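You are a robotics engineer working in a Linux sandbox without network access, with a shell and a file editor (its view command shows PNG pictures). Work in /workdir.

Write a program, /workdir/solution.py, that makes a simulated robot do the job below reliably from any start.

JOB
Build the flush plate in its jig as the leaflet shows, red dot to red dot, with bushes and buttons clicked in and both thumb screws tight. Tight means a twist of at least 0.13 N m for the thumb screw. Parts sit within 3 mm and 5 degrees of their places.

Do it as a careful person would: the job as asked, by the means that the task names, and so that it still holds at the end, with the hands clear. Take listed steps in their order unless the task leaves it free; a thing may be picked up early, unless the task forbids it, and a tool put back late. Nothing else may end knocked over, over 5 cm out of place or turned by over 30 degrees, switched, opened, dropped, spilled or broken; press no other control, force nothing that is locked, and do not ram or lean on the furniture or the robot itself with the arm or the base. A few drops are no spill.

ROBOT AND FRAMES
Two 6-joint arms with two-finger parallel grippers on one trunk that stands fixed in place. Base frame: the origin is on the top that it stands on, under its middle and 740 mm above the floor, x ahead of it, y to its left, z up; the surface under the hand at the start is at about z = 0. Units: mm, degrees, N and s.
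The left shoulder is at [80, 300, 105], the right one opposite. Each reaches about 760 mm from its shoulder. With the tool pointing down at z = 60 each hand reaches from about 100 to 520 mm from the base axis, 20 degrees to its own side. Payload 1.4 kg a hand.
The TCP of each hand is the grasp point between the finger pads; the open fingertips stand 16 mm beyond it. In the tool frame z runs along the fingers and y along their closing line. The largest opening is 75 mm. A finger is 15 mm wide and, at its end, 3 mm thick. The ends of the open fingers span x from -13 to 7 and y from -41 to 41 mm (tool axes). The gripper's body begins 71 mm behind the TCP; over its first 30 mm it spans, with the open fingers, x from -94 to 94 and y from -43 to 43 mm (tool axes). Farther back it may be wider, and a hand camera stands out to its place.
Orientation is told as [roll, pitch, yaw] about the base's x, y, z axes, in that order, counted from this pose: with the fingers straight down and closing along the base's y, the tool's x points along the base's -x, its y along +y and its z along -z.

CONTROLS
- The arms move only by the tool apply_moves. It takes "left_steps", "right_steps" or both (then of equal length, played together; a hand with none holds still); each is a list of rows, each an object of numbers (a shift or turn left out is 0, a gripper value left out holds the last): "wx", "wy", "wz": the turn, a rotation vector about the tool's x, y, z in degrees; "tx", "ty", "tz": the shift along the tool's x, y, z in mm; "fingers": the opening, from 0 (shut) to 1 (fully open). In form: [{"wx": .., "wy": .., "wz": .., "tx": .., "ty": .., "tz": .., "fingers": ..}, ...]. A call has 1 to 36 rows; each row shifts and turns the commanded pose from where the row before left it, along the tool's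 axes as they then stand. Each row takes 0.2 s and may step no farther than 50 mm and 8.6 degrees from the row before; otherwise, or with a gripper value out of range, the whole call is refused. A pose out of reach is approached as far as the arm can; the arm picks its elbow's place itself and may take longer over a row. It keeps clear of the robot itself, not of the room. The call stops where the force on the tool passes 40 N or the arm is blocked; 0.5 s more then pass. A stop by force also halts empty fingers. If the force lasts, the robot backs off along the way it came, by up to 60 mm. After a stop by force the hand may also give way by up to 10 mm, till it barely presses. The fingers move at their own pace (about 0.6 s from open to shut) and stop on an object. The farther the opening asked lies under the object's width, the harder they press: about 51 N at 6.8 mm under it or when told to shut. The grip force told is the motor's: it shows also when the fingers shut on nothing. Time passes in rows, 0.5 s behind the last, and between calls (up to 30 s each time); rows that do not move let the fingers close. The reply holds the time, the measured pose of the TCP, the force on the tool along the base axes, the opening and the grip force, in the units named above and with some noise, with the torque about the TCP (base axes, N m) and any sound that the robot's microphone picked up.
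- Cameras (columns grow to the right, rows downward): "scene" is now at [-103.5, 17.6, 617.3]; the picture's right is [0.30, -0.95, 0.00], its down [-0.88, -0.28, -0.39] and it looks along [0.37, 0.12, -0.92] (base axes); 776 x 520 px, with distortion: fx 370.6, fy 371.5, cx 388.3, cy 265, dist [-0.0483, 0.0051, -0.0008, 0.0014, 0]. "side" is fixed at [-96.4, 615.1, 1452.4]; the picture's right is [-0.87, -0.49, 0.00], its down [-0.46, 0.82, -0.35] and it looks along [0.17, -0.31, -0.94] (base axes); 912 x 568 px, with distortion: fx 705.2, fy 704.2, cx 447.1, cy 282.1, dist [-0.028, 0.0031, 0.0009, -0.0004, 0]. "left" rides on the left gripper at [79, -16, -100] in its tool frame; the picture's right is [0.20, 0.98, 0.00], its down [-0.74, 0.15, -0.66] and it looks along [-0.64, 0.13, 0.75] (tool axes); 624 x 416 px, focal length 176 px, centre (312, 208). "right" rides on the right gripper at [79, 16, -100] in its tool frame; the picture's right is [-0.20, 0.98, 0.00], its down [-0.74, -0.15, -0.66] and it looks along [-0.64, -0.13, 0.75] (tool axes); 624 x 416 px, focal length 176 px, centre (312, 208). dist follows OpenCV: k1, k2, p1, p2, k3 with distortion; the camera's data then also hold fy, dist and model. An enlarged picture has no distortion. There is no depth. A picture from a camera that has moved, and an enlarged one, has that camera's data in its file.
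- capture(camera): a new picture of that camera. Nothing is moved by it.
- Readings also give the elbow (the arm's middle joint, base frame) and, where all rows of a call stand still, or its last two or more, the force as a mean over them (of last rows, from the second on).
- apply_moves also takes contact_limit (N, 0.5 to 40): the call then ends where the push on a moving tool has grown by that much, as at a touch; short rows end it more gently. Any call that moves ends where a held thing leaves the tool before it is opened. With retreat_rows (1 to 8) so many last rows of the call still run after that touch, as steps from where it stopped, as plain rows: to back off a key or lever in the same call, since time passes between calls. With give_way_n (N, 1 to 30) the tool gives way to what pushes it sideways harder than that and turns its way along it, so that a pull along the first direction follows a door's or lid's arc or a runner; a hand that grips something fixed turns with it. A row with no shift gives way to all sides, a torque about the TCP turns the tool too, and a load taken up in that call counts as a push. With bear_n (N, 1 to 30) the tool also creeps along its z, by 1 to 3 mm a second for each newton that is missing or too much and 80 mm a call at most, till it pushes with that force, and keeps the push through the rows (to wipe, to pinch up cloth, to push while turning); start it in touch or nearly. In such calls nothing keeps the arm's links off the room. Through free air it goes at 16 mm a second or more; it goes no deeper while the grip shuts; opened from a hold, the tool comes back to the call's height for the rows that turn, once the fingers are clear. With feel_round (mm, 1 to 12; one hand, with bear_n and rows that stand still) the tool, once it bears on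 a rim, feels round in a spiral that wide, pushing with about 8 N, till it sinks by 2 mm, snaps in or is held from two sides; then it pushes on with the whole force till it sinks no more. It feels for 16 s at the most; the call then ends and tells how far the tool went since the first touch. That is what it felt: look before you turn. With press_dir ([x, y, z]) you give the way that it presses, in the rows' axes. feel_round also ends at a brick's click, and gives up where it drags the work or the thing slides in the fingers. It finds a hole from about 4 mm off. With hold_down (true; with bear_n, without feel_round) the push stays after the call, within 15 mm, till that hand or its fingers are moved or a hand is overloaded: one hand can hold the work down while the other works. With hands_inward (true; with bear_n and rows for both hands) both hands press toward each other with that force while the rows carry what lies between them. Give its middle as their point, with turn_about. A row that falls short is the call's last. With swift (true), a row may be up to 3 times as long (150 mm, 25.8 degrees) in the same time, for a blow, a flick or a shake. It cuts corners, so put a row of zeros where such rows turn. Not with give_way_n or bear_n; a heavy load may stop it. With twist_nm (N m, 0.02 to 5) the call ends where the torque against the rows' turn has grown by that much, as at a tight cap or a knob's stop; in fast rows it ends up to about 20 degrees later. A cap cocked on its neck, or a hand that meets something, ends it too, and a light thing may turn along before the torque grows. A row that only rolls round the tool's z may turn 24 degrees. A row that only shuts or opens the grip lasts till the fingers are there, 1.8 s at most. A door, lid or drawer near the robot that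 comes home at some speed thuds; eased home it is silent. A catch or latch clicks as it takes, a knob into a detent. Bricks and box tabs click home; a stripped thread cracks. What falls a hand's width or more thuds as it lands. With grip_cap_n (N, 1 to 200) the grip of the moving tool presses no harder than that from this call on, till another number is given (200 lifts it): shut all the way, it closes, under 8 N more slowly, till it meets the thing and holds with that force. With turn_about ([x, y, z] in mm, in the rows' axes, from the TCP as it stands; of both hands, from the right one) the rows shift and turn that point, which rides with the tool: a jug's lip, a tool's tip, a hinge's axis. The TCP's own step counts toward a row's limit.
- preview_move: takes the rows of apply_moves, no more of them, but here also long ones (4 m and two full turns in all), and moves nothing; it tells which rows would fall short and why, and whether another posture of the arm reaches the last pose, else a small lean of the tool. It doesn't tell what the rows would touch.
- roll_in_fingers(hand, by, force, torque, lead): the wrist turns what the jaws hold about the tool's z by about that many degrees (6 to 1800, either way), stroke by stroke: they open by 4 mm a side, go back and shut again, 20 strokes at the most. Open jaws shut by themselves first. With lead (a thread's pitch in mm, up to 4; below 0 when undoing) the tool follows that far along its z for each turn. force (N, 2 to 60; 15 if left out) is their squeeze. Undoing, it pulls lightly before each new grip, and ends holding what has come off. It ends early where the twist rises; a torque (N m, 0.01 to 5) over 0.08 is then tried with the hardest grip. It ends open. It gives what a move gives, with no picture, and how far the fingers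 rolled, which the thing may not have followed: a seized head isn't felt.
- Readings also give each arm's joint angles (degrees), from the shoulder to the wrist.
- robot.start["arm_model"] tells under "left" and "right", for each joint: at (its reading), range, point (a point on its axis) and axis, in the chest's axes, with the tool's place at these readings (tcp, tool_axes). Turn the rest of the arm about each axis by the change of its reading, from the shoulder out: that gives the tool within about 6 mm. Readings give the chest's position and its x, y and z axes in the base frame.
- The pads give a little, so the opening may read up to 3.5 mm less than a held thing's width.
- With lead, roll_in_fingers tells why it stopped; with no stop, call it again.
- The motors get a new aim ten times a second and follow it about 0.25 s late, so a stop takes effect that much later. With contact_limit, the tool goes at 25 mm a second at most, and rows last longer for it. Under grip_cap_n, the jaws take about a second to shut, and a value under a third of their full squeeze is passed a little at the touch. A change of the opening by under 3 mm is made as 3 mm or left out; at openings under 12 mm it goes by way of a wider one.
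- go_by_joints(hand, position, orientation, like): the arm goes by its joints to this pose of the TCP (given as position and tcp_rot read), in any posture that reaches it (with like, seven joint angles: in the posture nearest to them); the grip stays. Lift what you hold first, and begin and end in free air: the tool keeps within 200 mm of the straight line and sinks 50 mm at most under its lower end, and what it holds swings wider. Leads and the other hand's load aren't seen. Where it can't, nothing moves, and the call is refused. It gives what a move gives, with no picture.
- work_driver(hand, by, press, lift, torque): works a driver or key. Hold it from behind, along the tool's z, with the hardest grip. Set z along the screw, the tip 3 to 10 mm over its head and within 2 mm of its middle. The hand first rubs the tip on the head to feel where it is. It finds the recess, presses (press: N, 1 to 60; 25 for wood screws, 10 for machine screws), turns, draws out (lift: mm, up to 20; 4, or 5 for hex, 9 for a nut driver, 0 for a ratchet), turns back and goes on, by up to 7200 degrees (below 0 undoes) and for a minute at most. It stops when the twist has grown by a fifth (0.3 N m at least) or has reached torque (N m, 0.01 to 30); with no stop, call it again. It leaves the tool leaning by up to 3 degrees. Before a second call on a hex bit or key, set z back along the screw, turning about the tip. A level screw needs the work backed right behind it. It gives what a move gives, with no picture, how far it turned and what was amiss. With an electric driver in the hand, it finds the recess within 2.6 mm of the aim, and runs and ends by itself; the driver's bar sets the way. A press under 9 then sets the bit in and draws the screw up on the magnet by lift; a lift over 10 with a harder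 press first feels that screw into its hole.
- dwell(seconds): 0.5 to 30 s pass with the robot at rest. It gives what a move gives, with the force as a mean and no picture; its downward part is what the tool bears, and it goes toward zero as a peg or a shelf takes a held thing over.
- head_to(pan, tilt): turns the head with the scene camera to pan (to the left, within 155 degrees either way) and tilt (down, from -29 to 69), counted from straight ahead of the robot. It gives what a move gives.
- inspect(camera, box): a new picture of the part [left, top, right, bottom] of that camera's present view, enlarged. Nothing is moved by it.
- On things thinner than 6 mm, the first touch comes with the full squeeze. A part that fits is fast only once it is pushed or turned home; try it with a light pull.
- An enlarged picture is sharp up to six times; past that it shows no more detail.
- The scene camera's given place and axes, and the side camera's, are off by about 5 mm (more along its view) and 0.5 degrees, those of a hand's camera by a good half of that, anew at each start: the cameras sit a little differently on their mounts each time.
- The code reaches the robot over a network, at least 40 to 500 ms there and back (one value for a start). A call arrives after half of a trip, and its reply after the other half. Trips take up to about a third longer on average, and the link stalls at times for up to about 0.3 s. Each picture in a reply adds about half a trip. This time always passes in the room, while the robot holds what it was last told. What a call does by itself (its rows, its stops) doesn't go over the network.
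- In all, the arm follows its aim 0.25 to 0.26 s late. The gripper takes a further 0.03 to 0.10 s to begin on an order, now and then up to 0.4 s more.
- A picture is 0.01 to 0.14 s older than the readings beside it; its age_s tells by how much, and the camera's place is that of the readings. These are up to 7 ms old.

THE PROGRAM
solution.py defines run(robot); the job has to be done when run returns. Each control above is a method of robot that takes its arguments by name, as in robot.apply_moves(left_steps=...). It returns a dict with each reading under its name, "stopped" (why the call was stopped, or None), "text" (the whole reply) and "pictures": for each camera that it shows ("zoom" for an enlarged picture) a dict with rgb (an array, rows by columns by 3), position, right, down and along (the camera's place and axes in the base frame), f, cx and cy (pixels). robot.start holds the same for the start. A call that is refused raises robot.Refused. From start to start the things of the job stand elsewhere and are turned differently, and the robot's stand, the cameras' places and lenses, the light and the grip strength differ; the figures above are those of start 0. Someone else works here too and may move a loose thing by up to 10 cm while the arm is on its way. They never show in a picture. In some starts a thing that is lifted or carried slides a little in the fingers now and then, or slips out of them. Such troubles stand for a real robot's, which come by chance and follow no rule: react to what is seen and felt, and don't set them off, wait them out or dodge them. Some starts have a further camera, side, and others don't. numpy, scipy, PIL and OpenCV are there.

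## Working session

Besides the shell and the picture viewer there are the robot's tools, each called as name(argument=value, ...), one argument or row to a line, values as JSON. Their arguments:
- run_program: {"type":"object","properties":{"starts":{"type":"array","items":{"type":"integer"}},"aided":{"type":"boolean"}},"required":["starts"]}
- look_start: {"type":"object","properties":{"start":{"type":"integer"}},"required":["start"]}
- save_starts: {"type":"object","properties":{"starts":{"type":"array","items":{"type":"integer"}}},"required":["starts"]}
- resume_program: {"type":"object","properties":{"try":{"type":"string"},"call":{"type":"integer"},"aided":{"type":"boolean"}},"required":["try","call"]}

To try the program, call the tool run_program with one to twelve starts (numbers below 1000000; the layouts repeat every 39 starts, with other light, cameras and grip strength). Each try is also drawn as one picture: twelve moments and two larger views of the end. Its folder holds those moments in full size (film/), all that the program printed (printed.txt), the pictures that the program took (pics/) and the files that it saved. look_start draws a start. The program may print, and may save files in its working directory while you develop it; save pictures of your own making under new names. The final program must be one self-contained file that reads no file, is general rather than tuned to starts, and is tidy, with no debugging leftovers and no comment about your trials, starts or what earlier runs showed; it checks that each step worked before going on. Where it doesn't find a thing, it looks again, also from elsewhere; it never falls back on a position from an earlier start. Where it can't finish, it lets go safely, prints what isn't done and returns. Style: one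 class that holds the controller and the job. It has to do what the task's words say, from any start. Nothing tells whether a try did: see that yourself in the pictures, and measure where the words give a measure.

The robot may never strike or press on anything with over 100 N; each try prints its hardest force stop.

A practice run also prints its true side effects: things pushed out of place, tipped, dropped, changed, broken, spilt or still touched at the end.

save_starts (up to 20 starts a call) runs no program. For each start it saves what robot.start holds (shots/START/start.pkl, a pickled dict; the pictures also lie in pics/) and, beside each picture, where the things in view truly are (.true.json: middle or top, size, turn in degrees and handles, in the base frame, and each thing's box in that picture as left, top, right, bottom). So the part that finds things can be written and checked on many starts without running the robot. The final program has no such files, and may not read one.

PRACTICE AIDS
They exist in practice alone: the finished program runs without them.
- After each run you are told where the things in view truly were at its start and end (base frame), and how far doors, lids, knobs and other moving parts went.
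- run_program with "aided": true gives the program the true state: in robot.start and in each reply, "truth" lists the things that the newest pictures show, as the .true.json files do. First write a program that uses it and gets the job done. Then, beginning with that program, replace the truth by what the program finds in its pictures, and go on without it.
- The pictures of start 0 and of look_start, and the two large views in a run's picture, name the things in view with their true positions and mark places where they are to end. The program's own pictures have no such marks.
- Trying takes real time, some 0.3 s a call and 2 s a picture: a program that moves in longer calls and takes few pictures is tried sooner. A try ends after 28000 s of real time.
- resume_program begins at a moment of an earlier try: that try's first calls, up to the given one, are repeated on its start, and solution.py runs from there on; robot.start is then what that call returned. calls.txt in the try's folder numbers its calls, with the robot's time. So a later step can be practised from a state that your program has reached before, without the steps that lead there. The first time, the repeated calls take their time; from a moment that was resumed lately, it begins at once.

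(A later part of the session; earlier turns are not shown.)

```bash
cd /workdir; cat src/d_vision*
```

```text
# Pictures

# Typical logarithms of red over green and of blue over green.
COLOURS = dict(table=(-0.3, -0.13), grey=(-0.01, -0.03), wood=(0.17, -0.38), orange=(0.68, -0.78),
               red=(1.1, 0.0), blue=(-0.55, 0.45), green=(-0.72, -0.52))


def chroma_of(rgb):
    level = np.log(cv2.GaussianBlur(rgb.astype(np.float32), (0, 0), 0.8) + 8)
    return level[..., ::2] - level[..., 1:2]


def colour_cast(rgb):
    """How a camera tints its pictures, judged by the table."""
    off = (chroma_of(rgb) - COLOURS["table"]).reshape(-1, 2)
    cast = np.zeros(2)
    for _ in range(3):
        near = off[norm(off - cast, axis=1) < 0.13]
        cast = np.median(near, axis=0) if len(near) > 2000 else cast
    return cast


def view_of(picture, camera, cast):
    """A picture with its lens, its given pose, its tones for edges and its colour classes."""
    u, _, vt = np.linalg.svd(np.c_[picture["right"], picture["down"], picture["along"]])
    rgb = picture["rgb"]
    mix = np.array([(0.3, 0.45, 0.25), (1.2, -1.2, 0), (0.5, 0.5, -1)], np.float32)
    hues = (np.array(list(COLOURS.values())) + cast).astype(np.float32)
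    return SimpleNamespace(
        camera=camera, given=pose(picture["position"], u @ vt), size=np.array(rgb.shape[1::-1]),
        focus=np.array([picture["f"], picture.get("fy", picture["f"])]),
        centre=np.array([picture["cx"], picture["cy"]]) - 0.5, radial=picture.get("dist", (0, 0))[:2],
        tone=cv2.GaussianBlur(rgb.astype(np.float32), (0, 0), 0.6) @ mix.T,
        classes=(chroma_of(rgb) @ hues.T - (hues * hues).sum(1) / 2).argmax(2))


def coloured(view, colour):
    return view.classes == list(COLOURS).index(colour)


def project(view, points):
    """Pixel coordinates of points in the base frame."""
    local = (points - view.eye[:3, 3]) @ view.eye[:3, :3]
    ray = np.clip(local[..., :2] / np.maximum(local[..., 2:], 1e-3), -20, 20)
    square = np.minimum((ray * ray).sum(-1, keepdims=True), 4)
    return view.centre + view.focus * ray * (1 + view.radial[0] * square + view.radial[1] * square ** 2)


def sample(image, pixels):
    pixels = pixels.astype(np.float32)
    return cv2.remap(np.asarray(image, np.float32), pixels[..., 0], pixels[..., 1], cv2.INTER_LINEAR)


def fill(image, points, value, margin=0):
    """Paints the convex hull of points (in pixels), widened by the margin."""
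    outline = cv2.convexHull(np.round(points * 16).astype(np.int32))
    cv2.fillConvexPoly(image, outline, value, cv2.LINE_8, 4)
    if margin:
        cv2.polylines(image, [outline], True, value, round(2 * margin), cv2.LINE_8, 4)


def paint(mask, view, solid, margin):
    """Marks the pixels that show a solid, of which a part may lie behind the camera."""
    depth = (solid - view.eye[:3, 3]) @ view.eye[:3, Z] - 15
    front, behind = solid[depth > 0], solid[depth <= 0]
    share = depth[depth > 0, None] / (depth[depth > 0, None] - depth[depth <= 0])
    cut = front[:, None] + share[..., None] * (behind - front[:, None])
    if len(front):
        fill(mask, project(view, np.vstack([front, *cut])), 1, margin)


def level_grid(xs, ys, z):
    return np.stack(np.broadcast_arrays(xs[None], ys[:, None], z), -1).astype(float)


def visible_edges(view, model, T, blockers):
    edges = model.edges
    eye = (inv(T) @ view.eye)[:3, 3]
    one, other = (((eye - edges[:, :3]) * edges[:, n:n + 3]).sum(1) > 0 for n in (6, 9))
    pixels = project(view, carry(T, edges[:, :3]))
    inside = ((pixels > 5) & (pixels < view.size - 6)).all(1)
    edges = edges[((one != other) | (one & (edges[:, 12] > 0))) & inside]
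    edges = edges[~hidden(edges[:, :3], eye, model.hulls)]
    return edges[~hidden(carry(T, edges[:, :3]), view.eye[:3, 3], blockers)]


def edge_slopes(view, edges, T):
    """Each edge's pixel, its normal there, and how far a twist of the model moves it."""
    points = carry(T, edges[:, :3])
    pixels = project(view, points)
    along = project(view, points + 0.1 * edges[:, 3:6] @ T[:3, :3].T) - pixels
    across = along[:, ::-1] * (1, -1) / (norm(along, axis=1)[:, None] + 1e-9)
    slope = 100 * ((project(view, points + 0.01 * T[:3, :3].T[:, None]) - pixels) * across).sum(2).T
    return pixels, across, np.c_[slope, np.radians(np.cross(edges[:, :3], slope))]


def edge_peaks(view, pixels, across, span):
    """The strength (0 to 1) and exact offset of the picture's edges along each normal."""
    line = pixels[:, None] + np.arange(-span - 2, span + 3)[:, None] * across[:, None]
    line = np.clip(line, 1.5, view.size - 2.5)
    strips = [sample(view.tone, line + n * across[:, None, ::-1] * (1, -1)) for n in (-1.5, 0, 1.5)]
    tone = sum(strips) / 3
    aslant = norm(strips[2] - strips[0], axis=2)[:, 1:-1] / 3
    step = np.maximum(norm(tone[:, 2:] - tone[:, :-2], axis=2) / 2 - 0.7 * aslant, 0)
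    before, here, after = step[:, :-2], step[:, 1:-1], step[:, 2:]
    peak = (here > before) & (here >= after)
    offset = np.where(peak, (before - after) / np.minimum(2 * (before + after) - 4 * here, -1e-9), 0)
    contrast = (here / (tone[:, 2:-2, 0] + 12)) ** 2
    return peak * contrast / (contrast + 0.025 ** 2), np.arange(-span, span + 1) + offset


def search_edges(view, edges, T, basis, reach):
    """Tries random twists, ever finer, for the one that puts most edges on the picture's."""
    random = np.random.default_rng(0)
    edges = edges[random.permutation(len(edges))[:400]]
    pixels, across, slopes = edge_slopes(view, edges, T)
    slopes = slopes @ basis.T
    bounds = np.eye(6) + (basis / reach) @ (basis / reach).T
    scatter = cholesky(inv(bounds))
    spread = np.sqrt(((slopes @ scatter) ** 2).sum(1).mean())
    span, blur = int(np.clip(3.5 * spread, 6, 110)), max(1.0, spread / 4)
    strength = edge_peaks(view, pixels, across, span)[0]
    weight = edges[:, 13] / edges[:, 13].sum()
    tries = np.vstack([np.zeros(6), random.normal(size=(1500, 6)) @ scatter.T])
    while True:
        soft = np.minimum(gaussian_filter1d(strength, blur, mode="constant") * blur * 2.5, 1)
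        at = np.clip(np.rint(tries @ slopes.T).astype(int) + span, 0, 2 * span)
        score = soft[np.arange(len(edges)), at] @ weight - 0.004 * (tries @ bounds * tries).sum(1)
        best = tries[np.argsort(-score)[:12]]
        if blur <= 1:
            return best[0]
        scatter = cholesky(inv(slopes.T @ slopes * 6 / len(slopes) / blur ** 2 + 4 * bounds))
        tries = np.vstack([best, np.repeat(best, 50, 0) + random.normal(size=(600, 6)) @ scatter.T])
        blur = max(1.0, blur * 0.75)


def fit_edges(view, model, start, doubt, blockers, reach):
    """Fits a model to a picture, from a pose whose twist has the covariance doubt.

    The twist found (x) and its covariance are in units of the rows of basis;
    support is the share of the visible edges that the picture bears out.
    """
    basis = cholesky(doubt).T
    fit = SimpleNamespace(T=start, basis=basis, x=np.zeros(6), covariance=np.eye(6), support=0.0, seen=0.0)
    edges = visible_edges(view, model, start, blockers)
    if len(edges) < 12:
        return fit
    swivel = min(np.degrees(reach / model.radius), 12)
    x = search_edges(view, edges, start, basis, np.repeat([reach, swivel], 3))
    edges = visible_edges(view, model, start @ from_twist(x @ basis), blockers)
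    if len(edges) < 12:
        return fit
    for width in (3.0, 2.0, 1.4, 1.0):
        pixels, across, slopes = edge_slopes(view, edges, start @ from_twist(x @ basis))
        slopes = slopes @ basis.T
        strength, offsets = edge_peaks(view, pixels, across, 7)
        change = np.zeros(6)
        for _ in range(4):
            likely = strength * np.exp(-0.5 * ((offsets - (slopes @ change)[:, None]) / width) ** 2)
            miss = offsets[np.arange(len(edges)), likely.argmax(1)]
            weight = likely.max(1) * edges[:, 13]
            gain = slopes.T * weight * min(1, 60 / len(edges)) / (0.6 * width) ** 2
            information = gain @ slopes + np.eye(6)
            change = np.linalg.solve(information, gain @ miss - x)
        x = x + change
    fit.T, fit.x, fit.covariance = start @ from_twist(x @ basis), x, inv(information)
    fit.support = weight.sum() / edges[:, 13].sum()
    fit.seen = edges[:, 13].sum() / visible_edges(view, model, fit.T, ())[:, 13].sum()
    return fit


def match_outline(view, evidence, kind, rests, around):
    """Slides the model's outline over the evidence (+1 for, -1 against), seen from above.

    Each rest is a pose at the origin; the best few are given, shifted to where
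    they fit, with their scores (1 at most).
    """
    model = kind.model
    cell = max(0.7, model.radius / 36)
    half, slide = int(1.7 * model.radius / cell) + 6, int((0.8 * model.radius + 8) / cell) + 1
    steps = np.arange(-half - slide, half + slide + 1) * cell
    patch = sample(evidence, project(view, level_grid(around[0] + steps, around[1] + steps, around[2])))
    ray = view.eye[:3, 3] - around
    rim = cv2.getStructuringElement(cv2.MORPH_ELLIPSE, (9, 9))
    found = []

    def shadow(corners):
        return (corners[:, :2] - np.outer(corners[:, Z] - around[Z], ray[:2] / ray[Z])) / cell + half

    for rest in rests:
        inside = np.zeros((2 * half + 1,) * 2, np.uint8)
        for solid in model.solids:
            fill(inside, shadow(carry(rest, solid)), 1)
        outside = cv2.dilate(inside, rim) - inside
        if kind.mirror is not None and rest[Z, Z] < 0.5 and rest[:3, Z] @ ray > 0:
            fill(inside, shadow(carry(rest, kind.mirror)), 0)
        template = (inside / inside.sum() - outside / outside.sum()) / 2
        _, score, _, at = cv2.minMaxLoc(cv2.matchTemplate(patch, template.astype(np.float32), cv2.TM_CCORR))
        found.append((score, shift(*(around[:2] + (np.array(at) - slide) * cell)) @ rest))
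    found.sort(key=lambda entry: -entry[0])
    attitudes = {round(T[Z, Z]): (score, T) for score, T in found[:2:-1]}
    return [(score, T) for score, T in found[:3] + list(attitudes.values()) if score > max(0.2, found[0][0] - 0.15)]
```

```bash
cd /workdir; cat src/e_class*
```

```text
class Builder:
    """The controller and the job. Whatever goes wrong in a step raises RuntimeError, and is tried again."""

    def __init__(self, robot):
        self.robot, self.reply = robot, robot.start
        names = ["jig", "rack"] + [name for stage in LEAFLET for name, _, _ in stage]
        self.things = [SimpleNamespace(name=name, kind=KINDS[name], T=None, hand=None, base=None, built=False,
                                       block=n, width=0.0, peg=None, tried={hand: [] for hand in HANDS})
                       for n, name in enumerate(names)]
        for spring, peg in zip(self.missing("spring"), RACK_PEGS):
            spring.peg = shift(*peg, RACK_TOP)
        self.jig, self.rack, self.frame, self.plate = map(self.first, ("jig", "rack", "frame", "plate"))
        self.stages = [[SimpleNamespace(name=name, base=self.first(base), place=place, thing=None, fast=False)
                        for name, base, place in stage] for stage in LEAFLET]
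        self.surveyed, self.reviewed = False, True
        # The filter has six numbers for each thing, for each camera's mount, for each arm's root,
        # for the lasting offsets of its joints and for the slack in them.
        doubts = {thing.block: (0,) * 6 for thing in self.things}
        doubts["guess"] = (0,) * 6
        doubts["mount", "scene"] = (4, 4, 6, 0.5, 0.5, 0.5)
        for hand in HANDS:
            doubts["mount", hand] = (2.5, 2.5, 2.5, 0.25, 0.25, 0.25)
            doubts["root", hand] = (1.5, 1.5, 2.5, 0.4, 0.9, 0.1)
            doubts["offset", hand] = (0.7, 0.7, 0.7, 3.0, 2.2, 2.7)
            doubts["slack", hand] = SLACK
        self.blocks = {key: slice(6 * n, 6 * n + 6) for n, key in enumerate(doubts)}
        self.P = np.diag(np.concatenate(list(doubts.values())) ** 2)
        for hand in HANDS:
            self.tie_root(hand)
        self.root = dict(ROOT)
        self.offset = {hand: np.zeros(6) for hand in HANDS}
        self.slack = {hand: np.zeros(6) for hand in HANDS}
        self.lead = {hand: np.zeros(6) for hand in HANDS}
        self.mount = {camera: np.eye(4) for camera in (*HANDS, "scene")}
        self.casts = {camera: colour_cast(robot.start["pictures"][camera]["rgb"]) for camera in self.mount}
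        self.lenses = {camera: view_of(robot.start["pictures"][camera], camera, self.casts[camera])
                       for camera in self.mount}
        self.brackets = {hand: inv(self.reading(hand)) @ self.lenses[hand].given for hand in HANDS}
        self.last_seen_at = {hand: self.joints(hand) for hand in HANDS}
        self.rest = dict(self.last_seen_at)
        self.calibrated, self.clicked, self.suspects, self.leniency = set(), False, [], 0.0
        self.bodies = {hand: body_points(hand) for hand in HANDS}
        self.green = np.zeros((len(ROOM_Y), len(ROOM_X)), bool)
        self.not_green = self.green.copy()
        self.searched = np.zeros(self.green.shape, np.float32)
        self.table = self.walls = self.room = self.ahead = self.heights = None
        self.random = np.random.default_rng(1)

    def tie_root(self, hand):
        """The readings are shifted so that the joints' offsets turn the tool at home, but hardly move it."""
        frames = frames_of(ROOT[hand], HOME)
        anchor, tie, root = shift(*frames[6][:3, 3]), np.eye(len(self.P)), self.blocks["root", hand]
        tie[root, root] = adjoint(inv(ROOT[hand]) @ anchor)
        tie[root, self.blocks["offset", hand]] = -tie[root, root][:, :3] @ swings_of(frames, anchor)[:3]
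        self.P = tie @ self.P @ tie.T

    # Where the robot and the things are

    def reading(self, hand):
        roll, pitch, yaw = self.reply[hand + "_tcp_rot"]
        return shift(*self.reply[hand + "_position"]) @ about(Z, yaw) @ about(Y, pitch) @ about(X, roll) @ DOWN

    def error(self, hand):
        return self.offset[hand] + self.slack[hand]

    def joints(self, hand):
        return joints_for(ROOT[hand], self.reading(hand)) + self.error(hand)

    def frames(self, hand, joints):
        return frames_of(self.root[hand], joints)

    def posture(self, hand, T):
        return joints_for(self.root[hand], T)

    def tool(self, hand):
        return self.frames(hand, self.joints(hand))[6]

    def opening(self, hand):
        return self.reply[hand + "_grip_width"]

    def where(self, thing):
        return self.tool(thing.hand) @ thing.T if thing.hand else thing.T

    def middle(self, thing):
        return carry(self.where(thing), [thing.kind.model.middle])[0]

    def first(self, name):
        return next(thing for thing in self.things if thing.name == name)

    def known(self):
        return [thing for thing in self.things if thing.T is not None]

    def missing(self, name):
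        return [thing for thing in self.things if thing.name == name and thing.T is None]

    def held(self, hand):
        return next((thing for thing in self.things if thing.hand == hand), None)

    def eye(self, view):
        if view.camera == "scene":
            return view.given @ self.mount["scene"]
        return self.tool(view.camera) @ self.brackets[view.camera] @ self.mount[view.camera]

    def assume(self, thing, T, doubt, hand=None, base=None):
        """Starts a thing's estimate afresh, in the frame of the hand that holds it or the base that bears it."""
        thing.T, thing.hand, thing.base = base.T @ T if base else T, hand, base
        block, back = self.blocks[thing.block], np.kron(np.eye(2), T[:3, :3].T)
        tie = np.zeros((6, len(self.P)))
        if base:
            tie[:, self.blocks[base.block]] = adjoint(inv(T))
        self.P[block] = tie @ self.P
        self.P[:, block] = self.P @ tie.T
        self.P[block, block] += back @ np.diag(np.square(doubt)) @ back.T

    def loosen(self, thing, doubt):
        """Allows for a thing having shifted, together with what it bears."""
        spread, back = np.zeros((len(self.P), 6)), np.kron(np.eye(2), thing.T[:3, :3].T)
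        for other in self.known():
            if other is thing or other.base is thing:
                spread[self.blocks[other.block]] = adjoint(inv(other.T) @ thing.T) @ back * doubt
        self.P = self.P + spread @ spread.T

    # Looking and listening

    def hear(self, reply):
        self.clicked |= "snap" in reply.get("heard", "")
        return reply

    def look(self, camera, centre=None, radius=0.0):
        """Takes a picture: the whole view, or a ball about the centre enlarged."""
        if centre is None:
            picture = self.hear(self.robot.capture(camera=camera))["pictures"][camera]
        else:
            lens = self.lenses[camera]
            lens.eye = self.eye(lens)
            pixels = np.clip(project(lens, capsule(centre, centre, radius)), 0, lens.size)
            share = np.clip((np.ptp(pixels, axis=0) / lens.size).max(), 1 / 6, 1)
            corner = np.clip((pixels.min(0) + pixels.max(0) - share * lens.size) / 2, 0, (1 - share) * lens.size)
            part = np.r_[corner, corner + share * lens.size].round().tolist()
            picture = self.hear(self.robot.inspect(camera=camera, box=part))["pictures"]["zoom"]
        view = view_of(picture, camera, self.casts[camera])
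        if centre is None:
            self.lenses[camera] = view
        for hand in HANDS:
            self.forget_slack(hand)
        view.eye = self.eye(view)
        return view

    def forget_slack(self, hand):
        """The farther an arm has moved since its last picture, the less is known of its slack."""
        joints, block = self.joints(hand), self.blocks["slack", hand]
        kept = 0.97 * np.exp(-np.abs(joints - self.last_seen_at[hand]).max() / 25)
        self.last_seen_at[hand] = joints
        self.slack[hand] = kept * self.slack[hand]
        self.P[block] *= kept
        self.P[:, block] *= kept
        self.P[block, block] += (1 - kept ** 2) * np.diag(np.square(SLACK))

    def robot_solids(self, camera):
        solids = [capsule(MAST[0], 0.8 * MAST[1], 36), lathe([(56, 0), (56, 35)], sides=12)]
        for hand in HANDS:
            arm, fingers = arm_solids(hand, self.joints(hand) - self.offset[hand]), fingers_of(self.opening(hand))
            if hand != camera:
                fingers = [np.vstack([capsule(p, p, 10) for p in np.vstack(fingers[n::2])]) for n in (0, 1)]
            solids += [carry(self.tool(hand), solid) for solid in fingers]
            solids += arm[:3] if hand == camera else arm
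        return solids

    def blockers(self, view, thing, T):
        """The hulls that may hide a part of the thing, if it is at T."""
        centre, reach = carry(T, [thing.kind.model.middle])[0], thing.kind.model.radius

        def in_line(corners):
            middle = corners.mean(0)
            return from_segment(middle, view.eye[:3, 3], centre) < reach + norm(corners - middle, axis=1).max()

        hulls = [planes_of(solid) - (0, 0, 0, 0.8) for solid in self.robot_solids(view.camera) if in_line(solid)]
        for other in self.known():
            if other is not thing:
                place, model = self.where(other), other.kind.model
                hulls += [hull @ inv(place) + (0, 0, 0, 0.4) for solid, hull in zip(model.solids, model.hulls)
                          if in_line(carry(place, solid))]
        return hulls

    def covered(self, view, above, skip=None):
        """The pixels that show the robot, or a known thing that stands higher than above."""
        solids = self.robot_solids(view.camera)
        for thing in self.known():
            if thing is not skip:
                solids += [s for s in (carry(self.where(thing), s) for s in thing.kind.model.solids)
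                           if s[:, Z].max() > above]
        mask = np.zeros(view.size[::-1], np.uint8)
        for solid in solids:
            paint(mask, view, solid, 2)
        return mask > 0

    def match(self, view, thing, reach=5.0):
        """Fits a thing to a picture within what the filter allows, and changes nothing."""
        view.eye, T = self.eye(view), self.where(thing)
        H = np.zeros((6, len(self.P)))
        H[:, self.blocks[thing.block]] = np.eye(6)
        H[:, self.blocks["mount", view.camera]] = -adjoint(inv(T) @ view.eye)
        for hand in HANDS:
            sign = (hand == thing.hand) - (hand == view.camera)
            swings = sign * swings_of(self.frames(hand, self.joints(hand)), T)
            H[:, self.blocks["offset", hand]] = H[:, self.blocks["slack", hand]] = swings
            H[:, self.blocks["root", hand]] = sign * adjoint(inv(T) @ self.root[hand])
        ray = (inv(T) @ view.eye)[:3, 3]
        noise = np.diag(np.square(PICTURE_NOISE) * (norm(ray) / 150) ** np.repeat((2, 0), 3))
        noise[:3, :3] += np.outer(ray, ray) * DEPTH_DOUBT ** 2 * (thing.kind.model.radius < 100)
        fit = fit_edges(view, thing.kind.model, T, H @ self.P @ H.T + noise, self.blockers(view, thing, T), reach)
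        fit.gain = self.P @ H.T @ inv(fit.basis)
        return fit

    def learn(self, fit):
        change = fit.gain @ fit.x
        self.P = self.P - fit.gain @ (np.eye(6) - fit.covariance) @ fit.gain.T
        for thing in self.known():
            thing.T = thing.T @ from_twist(change[self.blocks[thing.block]])
        for camera in self.mount:
            self.mount[camera] = self.mount[camera] @ from_twist(change[self.blocks["mount", camera]])
        for hand in HANDS:
            self.root[hand] = self.root[hand] @ from_twist(change[self.blocks["root", hand]])
            self.offset[hand] = self.offset[hand] + change[self.blocks["offset", hand]]
            self.slack[hand] = self.slack[hand] + change[self.blocks["slack", hand]]

    def observe(self, view, thing, reach=5.0):
        """Updates the filter if the picture shows the thing about where it should be."""
        fit = self.match(view, thing, reach)
        if thing.hand:
            steady = self.P
            self.loosen(thing, SLIP)
            slid = self.match(view, thing, 8)
            fit, self.P = (slid, self.P) if slid.support > fit.support + 0.08 or fit.x @ fit.x > 40 else (fit, steady)
        if fit.support < thing.kind.support - 0.12 * (thing.built or bool(thing.hand)) or fit.x @ fit.x > 60:
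            return False
        self.learn(fit)
        return True

    def take_bearings(self, hand, reach=5.0):
        view = self.look(hand)
        marks = [thing for thing in self.known() if thing.name in ("jig", "rack") or thing.built]
        view.marks = [self.observe(view, thing, reach) for thing in marks
                      if thing.kind.model.radius > 100 and norm(self.middle(thing) - view.eye[:3, 3]) < 600]
        return view

    def calibrate(self, hand):
        """Finds the camera's place from the fingers, and the joints' offsets from the jig and the rack."""
        marks = [thing for thing in (self.jig, self.rack) if thing.T is not None]
        if not marks:
            raise RuntimeError("neither the jig nor the rack has been found")
        mark = min(marks, key=lambda thing: norm(self.middle(thing) - BASE[hand]))
        seen = 0
        for roll in (0, 65, -65, 30, -30, 90, -90):
            self.travel(hand, self.viewpoint(hand, self.middle(mark), roll), FULL_OPENING)
            if roll == 0:
                self.sight_fingers(hand)
            seen += any(self.take_bearings(hand, 20).marks)
            if seen == 3:
                self.calibrated.add(hand)
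                return
        raise RuntimeError(f"the {hand} camera does not find the jig")

    def sight_fingers(self, hand):
        model = model_of(fingers_of(self.opening(hand))[:6], step=1.5)
        model.edges = model.edges[(np.abs(model.edges[:, 5]) > 0.05) | (model.edges[:, Z] > 10)]
        view, T = self.look(hand, self.tool(hand)[:3, 3], 42), self.tool(hand)
        H = np.zeros((6, len(self.P)))
        H[:, self.blocks["mount", hand]] = -adjoint(inv(T) @ view.eye)
        fit = fit_edges(view, model, T, H @ self.P @ H.T + np.diag(np.square(PICTURE_NOISE)), (), 5)
        fit.gain = self.P @ H.T @ inv(fit.basis)
        if fit.support > 0.55:
            self.learn(fit)

    # Finding things

    def chart(self, view):
        """Maps the table, the distance from the walls, and the room left by these and by the leaflet."""
        pixels = project(view, level_grid(ROOM_X, ROOM_Y, 0))
        in_view = sample(~self.covered(view, 0), pixels) > 0.99
        green = sample(coloured(view, "table"), pixels) > 0.5
        self.green |= in_view & green
        self.not_green |= in_view & ~green
        patches = cv2.morphologyEx(np.uint8(self.green), cv2.MORPH_OPEN, disc(20))
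        _, labels, stats, _ = cv2.connectedComponentsWithStats(patches)
        corners = cv2.boxPoints(cv2.minAreaRect(cv2.findNonZero(patches * (stats[labels, 4] > 600))))
        self.table, free = np.zeros((2, *patches.shape), np.uint8)
        fill(self.table, corners, 1)
        for a, b in zip(corners, np.roll(corners, 1, 0)):
            outward = (a + b) / 2 - corners.mean(0)
            if outward[X] < -0.3 * norm(outward):
                fill(free, np.vstack([corners, corners + 2 * outward]), 1)
        solid = np.uint8(self.not_green & (patches == 0))
        for thing in self.known():
            fill(solid, (carry(self.where(thing), thing.kind.model.corners)[:, :2] - CORNER) / CELL, 0, 4)
        tall = cv2.morphologyEx(solid, cv2.MORPH_OPEN, disc(190))
        for within in [cv2.morphologyEx(solid, cv2.MORPH_OPEN, disc(100))] * 4 + [solid] * 2:
            tall = cv2.dilate(tall, disc(20)) & within
        free |= self.table
        self.walls, self.room = (CELL * cv2.distanceTransform(mask, cv2.DIST_L2, 5)
                                 for mask in (free, free & ~(tall & cv2.erode(self.table, disc(70)))))
        across = min(corners[1] - corners[0], corners[2] - corners[1], key=norm)
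        self.ahead = np.r_[across, 0] / norm(across) * np.sign(across[X])

    def hints(self, view, names):
        """Places on the table where something of these kinds' colour and size shows, likeliest first."""
        size, colour = min(KINDS[name].model.radius for name in names), KINDS[names[0]].colour
        cell = 2 if size < 30 else CELL
        grid = level_grid(np.arange(ROOM_X[0], ROOM_X[-1], cell), np.arange(ROOM_Y[0], ROOM_Y[-1], cell), 8)
        explained = np.uint8(self.covered(view, np.inf))
        for thing in self.known():
            solids = thing.kind.model.solids if thing.kind.colour == colour else []
            if colour == "grey" and thing is self.jig:
                solids = [lathe([(7, JIG_TOP)], x) for x in (-148.5, 148.5)] + thing.kind.model.solids[1:]
            for solid in solids:
                paint(explained, view, carry(self.where(thing), solid), 3)
        seen = sample(coloured(view, colour) & (explained == 0), project(view, grid))
        if size < 30:
            _, labels, stats, _ = cv2.connectedComponentsWithStats(np.uint8(seen > 0.5))
            large = np.uint8((stats[labels, 2:4].max(-1) * cell > 75) & (labels > 0))
            seen[cv2.dilate(large, np.ones((5, 5))) > 0] = 0
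        blob = cv2.GaussianBlur(seen, (0, 0), 0.3 * size / cell)
        tops = blob == cv2.dilate(blob, np.ones((int(1.5 * size / cell) | 1,) * 2))
        tops &= (blob > (0.2 if size < 30 else 0.4)) & self.in_range(view, grid)
        tops &= (read_map(cv2.erode(self.table, disc(30)), grid, CELL) > 0) & (read_map(self.room, grid, CELL) > 4)
        return list(grid[tops][np.argsort(-blob[tops])])

    @staticmethod
    def in_range(view, points):
        """Which points a camera sees steeply enough."""
        return norm(points[..., :2] - view.eye[:2, 3], axis=-1) < 1.8 * view.eye[Z, 3]

    def stances(self, view, hint, kind):
        """The ways in which a part seen at the hint could stand on the surfaces there.

        Each is a point, the poses about it, and the height above which other things would hide the part.
        """
        if kind.model.radius > 100:
            return [(hint, rests_of(kind.rests, kind, 6), 3)]
        holes = [carry(thing.T, [ring[:3]])[0] for thing in self.known() for ring in thing.kind.model.rings
                 if thing.kind.model.radius > 100 and not thing.hand]
        ray, found = view.eye[:3, 3] - hint, []
        for level in (0, JIG_TOP, JIG_TOP + FLOOR, RACK_TOP, JIG_TOP + 16 + PLATE_TOP):
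            point = hint + ray * (level + 8 - hint[Z]) / ray[Z]
            near, around = (read_map(self.heights[1], capsule(point, point, reach)) - float(level) for reach in (9, 22))
            if (np.abs(near) < 2).any():
                hangs = kind.hangs and any(norm(point - (0, 0, 8) - centre) < 14 for centre in holes)
                found.append((point, shift(z=level) @ rests_of(kind.rests + [np.eye(4)] * hangs, kind), level + 3))
            if kind.leans and (np.abs(around) < 2).any() and (around > 8).any():
                found.append((point, shift(z=level) @ rests_of(kind.leans, kind), np.inf))
        return found or [(hint, rests_of(kind.rests, kind), 3)]

    def recognise(self, view, hint, names):
        """The name and pose of whatever fits the picture best at the hint, if anything fits."""
        best, found, likeness = 0.0, (None, None), 0.0
        self.map_heights(*[thing for thing in self.things if thing.kind.model.radius < 100])
        for name, (point, rests, above) in ((n, stance) for n in names for stance in self.stances(view, hint, KINDS[n])):
            kind = KINDS[name]
            evidence = np.where(self.covered(view, above), 0, 2 * coloured(view, kind.colour) - 1)
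            for score, T in match_outline(view, evidence, kind, rests, point):
                likeness = max(likeness, score)
                guess = SimpleNamespace(kind=kind, block="guess")
                self.assume(guess, T, first_doubt(kind, T))
                fit = self.match(view, guess, 2 + kind.model.radius / 25)
                merit = (fit.support + score) / 2 * min(1, fit.seen + 0.5) - 0.35 * self.lacks_dot(view, kind, fit.T)
                if merit > kind.merit - self.leniency and merit - kind.merit / 2 > best:
                    best = merit - kind.merit / 2
                    found = name, T @ from_twist((fit.gain @ fit.x)[self.blocks["guess"]])
        if not best and view.camera == "scene":
            self.suspects.append((likeness, names, hint))
        return found

    @staticmethod
    def lacks_dot(view, kind, T):
        """From 0, if the kind has no red dot or it shows where it should, to 1."""
        if kind.dot is None:
            return 0.0
        tones = sample(view.tone, project(view, carry(T, lathe([(2, kind.dot[Z])], *kind.dot[:2], 8)))[None])[0]
        return np.clip((0.85 - (tones[:, 1] / (tones[:, 0] + 12)).max()) / 0.3, 0, 1)

    def search(self, view, groups=BIG + SMALL):
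        """Looks closely at whatever in a wide view could be a missing thing."""
        for names in groups:
            size, tried = max(KINDS[name].model.radius for name in names), []
            while any(map(self.missing, names)) and len(tried) < 8:
                view.eye = self.eye(view)
                hints = [hint for hint in self.hints(view, names) if all(norm(hint - old) > 15 for old in tried)]
                if not hints:
                    break
                tried.append(hints[0])
                close = self.look(view.camera, hints[0], 1.5 * size + 10) if size < 100 else view
                name, T = self.recognise(close, hints[0], names)
                twins = [thing for thing in self.known() if thing.name == name
                         and norm(self.middle(thing) - carry(T, [thing.kind.model.middle])[0]) < 16]
                for thing in (twins or self.missing(name))[:1]:
                    if thing.built or thing.hand:
                        continue
                    self.assume(thing, T, first_doubt(thing.kind, T))
                    if size >= 100:
                        close = self.look(view.camera, self.middle(thing), thing.kind.model.radius + 10)
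                    if not self.observe(close, thing):
                        thing.T = None
                    elif thing is self.rack:
                        for spring in (spring for spring in self.missing("spring") if spring.peg is not None):
                            self.assume(spring, spring.peg, resting(spring.kind, 1, 0.1), base=thing)
        grid = level_grid(ROOM_X, ROOM_Y, 0)
        self.searched += sample(~self.covered(view, 0), project(view, grid)) * self.in_range(view, grid)

    def scan(self, groups):
        """Searches with the head's camera."""
        for pan in (0, 50, -50):
            self.reply = self.robot.head_to(pan=pan, tilt=58)
            view = self.look("scene")
            self.chart(view)
            for mark in (self.jig, self.rack):
                if mark.T is not None:
                    self.observe(view, mark)
            self.search(view, groups)

    def explore(self, anywhere):
        """Searches with a hand's camera where the head saw something unclear, or has seen least."""
        self.map_heights()
        grid = level_grid(ROOM_X, ROOM_Y, 0)
        bare = (read_map(self.heights[10], grid) == 0) & (self.table > 0) & (self.room > 40) & (reach_to(grid) < 700)
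        point = grid.reshape(-1, 3)[cv2.GaussianBlur(bare * np.exp(-2 * self.searched), (0, 0), 40 / CELL).argmax()]
        suspects = [entry for entry in self.suspects if any(map(self.missing, entry[1]))]
        if suspects and not anywhere:
            point = max(suspects, key=lambda entry: entry[0])[2]
        self.suspects = [entry for entry in suspects if norm(entry[2] - point) > 60]
        self.searched[norm(grid - point, axis=-1) < 60] += 1
        hand = nearer_hand(point)
        self.make_ready(hand)
        self.travel(hand, self.viewpoint(hand, point, 0, 45, -45, 90, -90), FULL_OPENING)
        self.search(self.take_bearings(hand))
```

```bash
cd /workdir; cat src/f_move*
```

```text
    # Planning

    def map_heights(self, *skipped):
        """Height maps of the robot's feet and the things at rest, widened by several margins."""
        solids = [lathe([(50, 0), (50, 30)], sides=12)]
        solids += [solid for hand in HANDS for solid in arm_solids(hand, FOLDED)[:2]]
        solids += [carry(thing.T, solid) for thing in self.known() for solid in thing.kind.model.solids
                   if not thing.hand and all(thing is not other for other in skipped)]
        self.heights = {margin: np.zeros(np.multiply(self.green.shape, CELL), np.uint8) for margin in (1, 3, 10, 20)}
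        for solid in sorted(solids, key=lambda solid: solid[:, Z].max()):
            for margin, grid in self.heights.items():
                fill(grid, solid[:, :2] - CORNER, max(0, round(solid[:, Z].max())), margin)

    def headroom(self, points, margin):
        return (points[..., Z] - read_map(self.heights[margin], points)).min(-1)

    def hand_points(self, hand, opening):
        """Points that cover the hand and what it holds, in the tool's frame."""
        thing = self.held(hand)
        load = [carry(thing.T, thing.kind.model.edges[::7, :3])] if thing else []
        return np.vstack([finger_points(opening)[::2], self.bodies[hand], *load])

    def clearance(self, hand, joints, other_joints, opening=FULL_OPENING):
        """How far an arm keeps from the robot itself, from the other arm and from tall things."""
        frames, other = frames_of(ROOT[hand], joints - self.offset[hand]), OTHER[hand]
        centres, radii = balls_of(hand, frames, opening)
        others, sizes = balls_of(other, frames_of(ROOT[other], other_joints - self.offset[other]))
        apart = (norm(centres[..., None, :] - others, axis=-1) - sizes).min(-1) - 12
        room = read_map(self.room, centres - LEAFLET_LEAN * centres[..., Z:] * self.ahead, CELL)
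        beside = np.minimum(apart, np.minimum(room, read_map(self.walls, centres, CELL)) - 4) - radii
        return np.minimum(beside.min(-1), own_clearance(frames, centres, radii))

    def spare(self, hand, joints):
        """How many degrees a posture keeps from the joints' ends."""
        read = joints - self.offset[hand]
        return np.nan_to_num(np.minimum(read - LIMITS[:, 0], LIMITS[:, 1] - read).min(-1), nan=-99)

    def rate(self, hand, poses, opening, rise, leeway=0):
        """A cost for each tool pose; infinite where it cannot be reached, or left by rising straight.

        A leeway of up to 1 gives up the margins.
        """
        cost = np.full(len(poses), np.inf)
        joints = self.posture(hand, np.stack([poses, shift(z=rise) @ poses]))
        spare = self.spare(hand, joints).min(0)
        live = np.flatnonzero(spare > 2 - 3 * leeway)
        if len(live) == 0:
            return cost
        above = self.posture(hand, raised(hand, poses[live], HOVER))
        above, parked = np.where(np.isnan(above), joints[1, live], above), self.rest[OTHER[hand]]
        clear = np.minimum(self.clearance(hand, joints[0, live], parked, opening), self.clearance(hand, above, parked))
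        fingers, body = carry(poses[live], finger_points(opening)), carry(poses[live], self.bodies[hand])
        tight, easy, over = self.headroom(fingers, 1), self.headroom(fingers, 3), self.headroom(body, 10)
        roomy = self.headroom(carry(poses[live], finger_points(opening + 6)[::2]), 3)
        tilt, lean = 1 + poses[live, Z, Z], np.abs(poses[live, Z, Y])
        total = (2 * np.exp((2 - spare[live]) / 4) + 3 * np.exp((30 - joints[0, live, 2]) / 15) + 2 * tilt + 8 * lean
                 + 3 * np.exp((5 - np.maximum(clear, -5)) / 8) + np.exp(1 - np.maximum(tight, -1))
                 + 2 * (easy < 0.5) + 1.2 * (roomy < 0.5) + np.exp((5 - np.maximum(over, -5)) / 8))
        free = (clear > 5 - 4 * leeway) & (tight > 0.8 - 1.5 * leeway) & (over > 5 - 8 * leeway)
        cost[live] = np.where(free, total, np.inf)
        return cost

    def rate_grasps(self, hand, kind, T, rise, leeway, wanted=True):
        """The cost of each of a kind's grasps, by spin, for a part at T."""
        poses = T @ kind.spins[:, None] @ kind.grasps
        cost = np.full(poses.shape[:2], np.inf)
        level = (poses[..., Z, Z] < -0.5) & (np.abs(poses[..., Z, Y]) < 0.3) & wanted
        for width in np.unique(kind.widths):
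            some = level & (kind.widths == width)
            cost[some] = self.rate(hand, poses[some], min(width + 7 - 3 * leeway, FULL_OPENING), rise, leeway)
        return cost

    def rise_for(self, thing):
        """How far a thing has to go straight up to be free of its surroundings."""
        points = carry(thing.T, thing.kind.model.corners)
        self.map_heights(thing)
        return max(6.0, 3 - self.headroom(points, 1))

    def resting_places(self, thing, hands, rests):
        """Free places on the table, in these attitudes, that are handy for these arms.

        Each is the pose to let go in and the pose that the thing then takes: a
        round part that is let go leaning on its rim falls on its side.
        """
        spots = level_grid(ROOM_X[::6], ROOM_Y[::6], 0).reshape(-1, 3)
        handy = sum(((norm(spots - BASE[hand] * (1, 1, 0), axis=1) - 300) / 120) ** 2 for hand in hands) / len(hands)
        handy += norm(spots - self.middle(thing), axis=1) / 800 + 0.2 * self.random.random(len(spots))
        inside = cv2.erode(self.table, disc(50)) & (self.room > 50)
        spots = spots[np.argsort(handy)[:400]]
        places = []
        for rest in rests:
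            corners = carry(rest, thing.kind.model.corners)
            points = np.vstack([corners[::3], carry(rest, thing.kind.model.edges[::4, :3])]) + spots[:, None]
            margin = 10 if thing.kind.model.radius > 100 else 20
            free = (read_map(self.heights[margin], points) == 0) & (read_map(inside, points, CELL) > 0)
            chosen = []
            for spot in spots[free.all(1)]:
                if len(chosen) < 3 and all(norm(spot - other) > 90 for other in chosen):
                    chosen.append(spot)
            drops = [rest]
            if abs(rest[Z, Z]) < 0.5 and self.where(thing)[Z, Z] < -0.5:
                drops = [set_down(thing.kind.model, rest @ about(Y, lean)) for lean in (10, 20)]
            places += [(n, shift(*spot) @ drop, shift(*spot) @ rest) for n, spot in enumerate(chosen) for drop in drops]
        return [place[1:] for place in sorted(places, key=lambda entry: entry[0])]

    def plan(self, thing, goal, leeway):
        """The hand and grasp to take a thing with, and a place to put it on the way if one grasp will not do."""
        kind, rise = thing.kind, self.rise_for(thing)
        puts = {hand: np.min([early / (kind.early + 1) + self.rate_grasps(hand, kind, shift(z=early) @ goal,
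                                                                         kind.entry + 4 - early, 0).min(0)
                              for early in {0, kind.early / 2, kind.early}], 0) for hand in HANDS}
        self.map_heights()
        poses, picks = thing.T @ kind.spins[:, None] @ kind.grasps, {}
        for hand in HANDS:
            picks[hand] = (self.rate_grasps(hand, kind, thing.T, rise, leeway) + kind.costs
                           + self.effort(hand, poses) + self.staleness(thing, hand, poses))

        def leg(hand, arrival, stop, rest):
            cost = picks[hand] + arrival
            spin, grasp = np.unravel_index(cost.argmin(), cost.shape)
            return SimpleNamespace(cost=cost.min() + rest, thing=thing, hand=hand, rise=rise, stop=stop,
                                   grasp=kind.spins[spin] @ kind.grasps[grasp], width=kind.widths[grasp])

        best = min((leg(hand, puts[hand], None, 0) for hand in HANDS), key=lambda plan: plan.cost)
        self.map_heights(thing)
        for first, second in product(HANDS, repeat=2):
            least = picks[first].min() + (puts[second] + kind.costs).min() + DETOUR + 1
            places = self.resting_places(thing, {first, second}, rests_of(kind.rests, kind, 30)) if least < best.cost else []
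            for drop, place in places:
                if least + 1 > best.cost:
                    break
                arrival = self.rate_grasps(first, kind, shift(z=1.5) @ drop, 6, leeway, np.isfinite(picks[first].min(0)))
                if (picks[first] + arrival.min(0)).min() < np.inf:
                    again = self.rate_grasps(second, kind, place, 6, 0, np.isfinite(puts[second])).min(0)
                    rest = min((again + kind.costs + puts[second]).min(), 15 - 8 * min(place[Z, Z], 0)) + DETOUR
                    best = min(best, leg(first, arrival.min(0), (drop, place), rest), key=lambda plan: plan.cost)
        return best

    def awkwardness(self, points, floor):
        """How badly a thing can be picked up from each of several places, given by points that cover it."""
        middles = points.mean(-2)
        near = np.minimum(reach_to(middles), norm(middles[..., :2], axis=-1) + 20)
        cost = (np.maximum(reach_to(middles) - 450, 0) / 25 + np.maximum(170 - near, 0) / 15
                + np.maximum(130 - read_map(self.room, middles, CELL), 0) / 20
                + sum(3 * (read_map(self.heights[margin], points) > floor + 2).mean(-1) for margin in (10, 20)))
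        return np.where((read_map(cv2.erode(self.table, disc(50)), points, CELL) > 0).all(-1), cost, np.inf)

    def plan_shove(self, thing):
        """A hand, and the poses that it goes between to push a thing to a handier place."""
        points = carry(thing.T, thing.kind.model.edges[::3, :3])
        middle, floor, height = points.mean(0), max(0.0, round(points[:, Z].min() - 1)), np.ptp(points[:, Z])
        turns = about(Z, np.degrees(np.arctan2(self.jig.T[Y, X], self.jig.T[X, X])) + np.arange(0, 360, 5))
        ways, steps = turns[:, :3, X], np.arange(0, 121, 10)
        moves = ways[:, None, None] * steps[:, None, None]
        self.map_heights()
        with_it = self.heights
        self.map_heights(thing)
        without = self.heights
        core = middle + (points - middle) * (1 - 4 / thing.kind.model.radius)
        hits = (read_map(without[1], core + moves) > floor + 2).mean(-1)
        gains = np.where(np.maximum.accumulate(hits, 1) <= hits[:, :1] + 0.05,
                         self.awkwardness(points + moves, floor) + steps / 100, np.inf)
        gains[(gains > gains[:, :1] + 1) | (steps < 20)] = np.inf
        best = SimpleNamespace(cost=np.inf, thing=thing)
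        for n, hand, (opening, rolls, share, extra) in product(np.argsort(gains.min(1)), HANDS, PUSHERS):
            if gains[n].min() + extra + 0.5 > best.cost or norm(middle - BASE[hand]) > 760:
                continue
            way = pose((*middle[:2], floor), turns[n, :3, :3])
            ahead = carry(inv(way), points)
            faces = np.sort(ahead[np.abs(ahead[:, Y]) < 10, X])
            pushers = pushers_for(opening, rolls, max(share * height, 3), height)
            touches = (way @ shift(faces[np.diff(faces, prepend=-np.inf) > 25, None]) @ pushers).reshape(-1, 4, 4)
            self.heights = with_it
            for gap in (4, 10, 20):
                starts = shift(*-gap * ways[n]) @ touches
                cost = self.rate(hand, starts, opening, 6, 0.7) + self.staleness(thing, hand, starts)
                if cost.min() < np.inf:
                    break
            self.heights, starts, cost = without, starts[cost < np.inf], cost[cost < np.inf]
            for step, gain in zip(steps, gains[n] + extra):
                ends = shift(*(gap + step) * ways[n]) @ starts
                cost = np.maximum(cost, self.rate(hand, ends, opening, 6, 0.7))
                if not np.isfinite(cost).any():
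                    break
                if gain + 0.3 * cost.min() < best.cost:
                    best = SimpleNamespace(cost=gain + 0.3 * cost.min(), thing=thing, hand=hand, opening=opening,
                                           start=starts[cost.argmin()], end=ends[cost.argmin()])
        return best

    @staticmethod
    def staleness(thing, hand, poses):
        """A cost for how much the poses are like those in which the hand has tried its luck on the thing."""
        return sum(2 * np.exp((poses[..., :3, :3] * tried[:3, :3]).sum((-2, -1)) - 3) for tried in thing.tried[hand])

    def effort(self, hand, poses):
        """A small cost for how far the joints have to go."""
        return np.nan_to_num(np.abs(self.posture(hand, poses) - self.joints(hand)).max(-1)) / 300

    def strain(self, hand, poses):
        """A cost for how far the joints yield, and whether they can be aimed, when pressing hard in these poses."""
        joints = np.nan_to_num(self.posture(hand, poses))
        aims = pressing(hand, joints, 26)
        frames = frames_of(ROOT[hand], aims - self.offset[hand])
        cramped = (self.spare(hand, aims) < 0) | (own_clearance(frames, *balls_of(hand, frames)) < 5)
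        return np.abs(aims - joints).max(-1) / 20 + 5 * cramped

    def stair(self, hand, T, low, high):
        """Postures between two heights over a tool pose, as far as the arm gets; it leans outward if it must."""
        swing = np.degrees(np.arctan2(*(T[:2, 3] - BASE[hand][:2])[::-1]))
        leans = about(Z, swing) @ about(Y, -np.arange(0, 50, 1.0)) @ about(Z, -swing)
        heights = np.linspace(low, high, int(abs(high - low) / 6) + 2)[:, None]
        joints = self.posture(hand, raised(hand, shift(*T[:3, 3]) @ leans @ shift(*-T[:3, 3]) @ T, heights))
        spare = np.minimum(self.spare(hand, joints), 1.5)
        if spare.max() < -6:
            raise RuntimeError("the arm cannot get there")
        return list(joints[np.arange(len(joints)), spare.argmax(1)][spare.max(1) >= -6])

    def safe_height(self, hand, T, least):
        """How far over a tool pose the hand can travel."""
        self.map_heights()
        opening = self.opening(hand) if self.held(hand) else FULL_OPENING
        return min(max(least, 14 - self.headroom(carry(T, self.hand_points(hand, opening)), 20)), 110)

    def viewpoint(self, hand, point, *rolls):
        """A clear posture, with one of these rolls, from which the hand's camera has a good view of the point."""
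        swing = np.degrees(np.arctan2(*(point - BASE[hand])[1::-1]))
        choices = product(range(-60, 61, 15), range(-45, 61, 15), range(40, 151, 10), range(-50, 11, 10), rolls)
        joints = np.array([(swing + aside, lean, bend, pitch + 180 - lean - bend, 0, roll)
                           for aside, lean, bend, pitch, roll in choices])
        joints = joints[self.spare(hand, joints) > 4]
        frames = self.frames(hand, joints)
        eyes = frames[6] @ self.brackets[hand]
        ray = point - eyes[:, :3, 3]
        distance = norm(ray, axis=1)
        ahead = (ray * eyes[:, :3, Z]).sum(1) / distance + 0.4 * (ray * eyes[:, :3, Y]).sum(1) / -distance
        cost = np.abs(distance - 240) / 200 + ray[:, Z] / distance - 2 * ahead + np.abs(joints[:, 5]) / 600
        cost += from_segment(BASE[hand], eyes[:, :3, 3], point) < 75
        cost[(frames[6][:, Z, 3] < 115) | (self.clearance(hand, joints, self.joints(OTHER[hand])) < 20)] = np.inf
        if cost.min() == np.inf:
            raise RuntimeError(f"the {hand} arm finds no place to look from")
        return joints[cost.argmin()]

    # Moving

    def rows_through(self, hand, waypoints, pace=1.0):
        """The rows that go through the postures, and the joint readings that they end by asking for.

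        The command leads each joint by its friction, in the way that it moves.
        """
        corners = np.array([self.joints(hand), *waypoints]) - self.error(hand)
        path = np.vstack([np.linspace(a, b, int(np.abs(b - a).max()) + 2) for a, b in zip(corners, corners[1:])])
        poses = frames_of(ROOT[hand], path)[6]
        steps = inv(poses[:-1]) @ poses[1:]
        turns = np.degrees(Rotation.from_matrix(steps[:, :3, :3]).magnitude())
        shares = norm(steps[:, :3, 3], axis=1) / 42, turns / 7.8, np.abs(np.diff(path, axis=0)).max(1) / 8
        along = np.r_[0, np.cumsum(np.max(shares, 0))] / pace
        count = int(along[-1]) + (3 if along[-1] > 1 else 1)
        speed = np.minimum(np.minimum(np.arange(count), np.arange(count)[::-1]) * 0.34 + 0.33, 1)
        marks = np.r_[0, np.cumsum(speed)] / speed.sum() * along[-1]
        path = np.stack([np.interp(marks, along, column) for column in path.T], 1)
        leads = [self.lead[hand]]
        for step in np.diff(path, axis=0):
            leads.append(np.clip(leads[-1] + 3 * step, -DRAG, DRAG))
        poses = frames_of(ROOT[hand], path + leads)[6]
        return rows_of([to_twist(step) for step in inv(poses[:-1]) @ poses[1:]]), path[-1] + leads[-1]

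    def reaches(self, hand, waypoints):
        """Whether the robot would go all the way through the postures."""
        rows = self.rows_through(hand, waypoints)[0]
        return "fall short" not in self.robot.preview_move(**{hand + "_steps": rows[:36]})["text"]

    def follow(self, hand, waypoints, opening=None, pace=1.0, **options):
        """Moves through the postures; returns why it was stopped, if it was."""
        rows, asked = self.rows_through(hand, waypoints, pace)
        stopped = self.send(hand, rows, opening, **options)
        self.lead[hand] = 0 * DRAG if stopped else asked + self.error(hand) - self.joints(hand)
        return stopped

    def send(self, hand, rows, opening=None, **options):
        if opening is not None:
            rows[0]["fingers"] = float(min(opening / FULL_OPENING, 1))
        for first in range(0, len(rows), 36):
            self.reply = self.hear(self.robot.apply_moves(**{hand + "_steps": rows[first:first + 36]}, **options))
            if self.reply["stopped"]:
                break
        return self.reply["stopped"]

    def grip(self, hand, opening, **options):
        self.send(hand, rows_of([np.zeros(6)]), opening, **options)

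    def move(self, hand, waypoints, opening=None, pace=1.0):
        """Moves through free air, and makes sure that the hand has arrived."""
        stopped = self.follow(hand, waypoints, opening, pace)
        self.lead[hand] = np.clip(self.lead[hand], -DRAG, DRAG)
        miss = norm(self.tool(hand)[:3, 3] - self.frames(hand, waypoints[-1])[6][:3, 3])
        if stopped or miss > 20:
            raise RuntimeError(stopped or f"the {hand} arm falls short")

    def settle(self, hand, T, within=1.0):
        """Nudges the tool against the joints' friction until it stands at T."""
        for _ in range(4):
            miss = to_twist(inv(self.tool(hand)) @ T)
            if norm(miss[:3]) < within and norm(miss[3:]) < within:
                return
            self.move(hand, self.stair(hand, T, 0, 0)[:1])
        if norm(self.tool(hand)[:3, 3] - T[:3, 3]) > within + 3:
            raise RuntimeError(f"something holds the {hand} hand back")

    def shortfall(self, hand, corners, points):
        """By how much a path through these postures comes too near to anything."""
        path = np.vstack([np.linspace(a, b, int(np.abs(b - a).max() / 3) + 2) for a, b in zip(corners, corners[1:])])
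        gaps = np.stack([self.clearance(hand, path, self.joints(OTHER[hand])) - 4,
                         self.headroom(carry(self.frames(hand, path)[6], points), 20) - 4])
        gone = np.r_[0, np.cumsum(np.abs(np.diff(path, axis=0)).max(1))]
        wanted = np.minimum(gaps[:, :1] + 0.3 * gone, gaps[:, -1:] + 0.3 * (gone[-1] - gone))
        lack = np.maximum(np.minimum(wanted - 2, 8) - gaps, 0)
        return lack.max() + lack.mean()

    def travel(self, hand, goal, opening=None):
        """Goes from one posture in free air to another, by a detour if need be."""
        self.map_heights()
        start, vias = self.joints(hand), np.zeros((0, 6))
        points = self.hand_points(hand, opening or self.opening(hand))
        least = self.shortfall(hand, [start, goal], points)
        for n in range(500):
            if least <= 0:
                break
            if n < 80 or len(vias) == 0:
                other = start + np.sort(self.random.random(1 + n % 3))[:, None] * (goal - start)
                raised = self.random.uniform((-50, 60, 50, -20), (20, 135, 80, 20), (len(other), 4))
                other[:, 1:5] += min(1, 0.2 + n / 30) * self.random.random((len(other), 1)) * (raised - other[:, 1:5])
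                other[:, [0, 5]] += self.random.normal(size=(len(other), 2)) * (n / 6, n / 2)
            else:
                other = vias + self.random.normal(size=vias.shape) * 12 * (self.random.random(vias.shape) < 0.4)
            other = np.clip(other, LIMITS[:, 0] + 6, LIMITS[:, 1] - 6)
            shortfall = self.shortfall(hand, [start, *other, goal], points)
            if shortfall < least:
                vias, least = other, shortfall
        if least > 8:
            raise RuntimeError(f"the {hand} arm finds no clear path")
        self.move(hand, [*vias, goal], opening)

    def withdraw(self, hand, least=45.0):
        """Rises to where the hand can travel."""
        T = self.tool(hand)
        self.move(hand, self.stair(hand, T, 0, self.safe_height(hand, T, least)), pace=0.6)

    def folded(self, hand, outward):
        """The clear, high posture that points nearest to so many degrees outward; upright if there is room."""
        joints = np.array([FOLDED + (SIDE[hand] * swing, up, -up, 0, 0, 0)
                           for swing, up in product(range(-70, 101, 5), (35, 24, 12, 0))])
        lack = np.maximum(25 - self.clearance(hand, joints, FOLDED), 0)
        return joints[np.argmin(np.abs(SIDE[hand] * joints[:, 0] - outward) - 0.5 * joints[:, 1] + 5 * lack)]

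    def park(self, hand):
        if np.abs(self.joints(hand) - self.rest[hand]).max() > 8:
            self.travel(hand, self.rest[hand])
```

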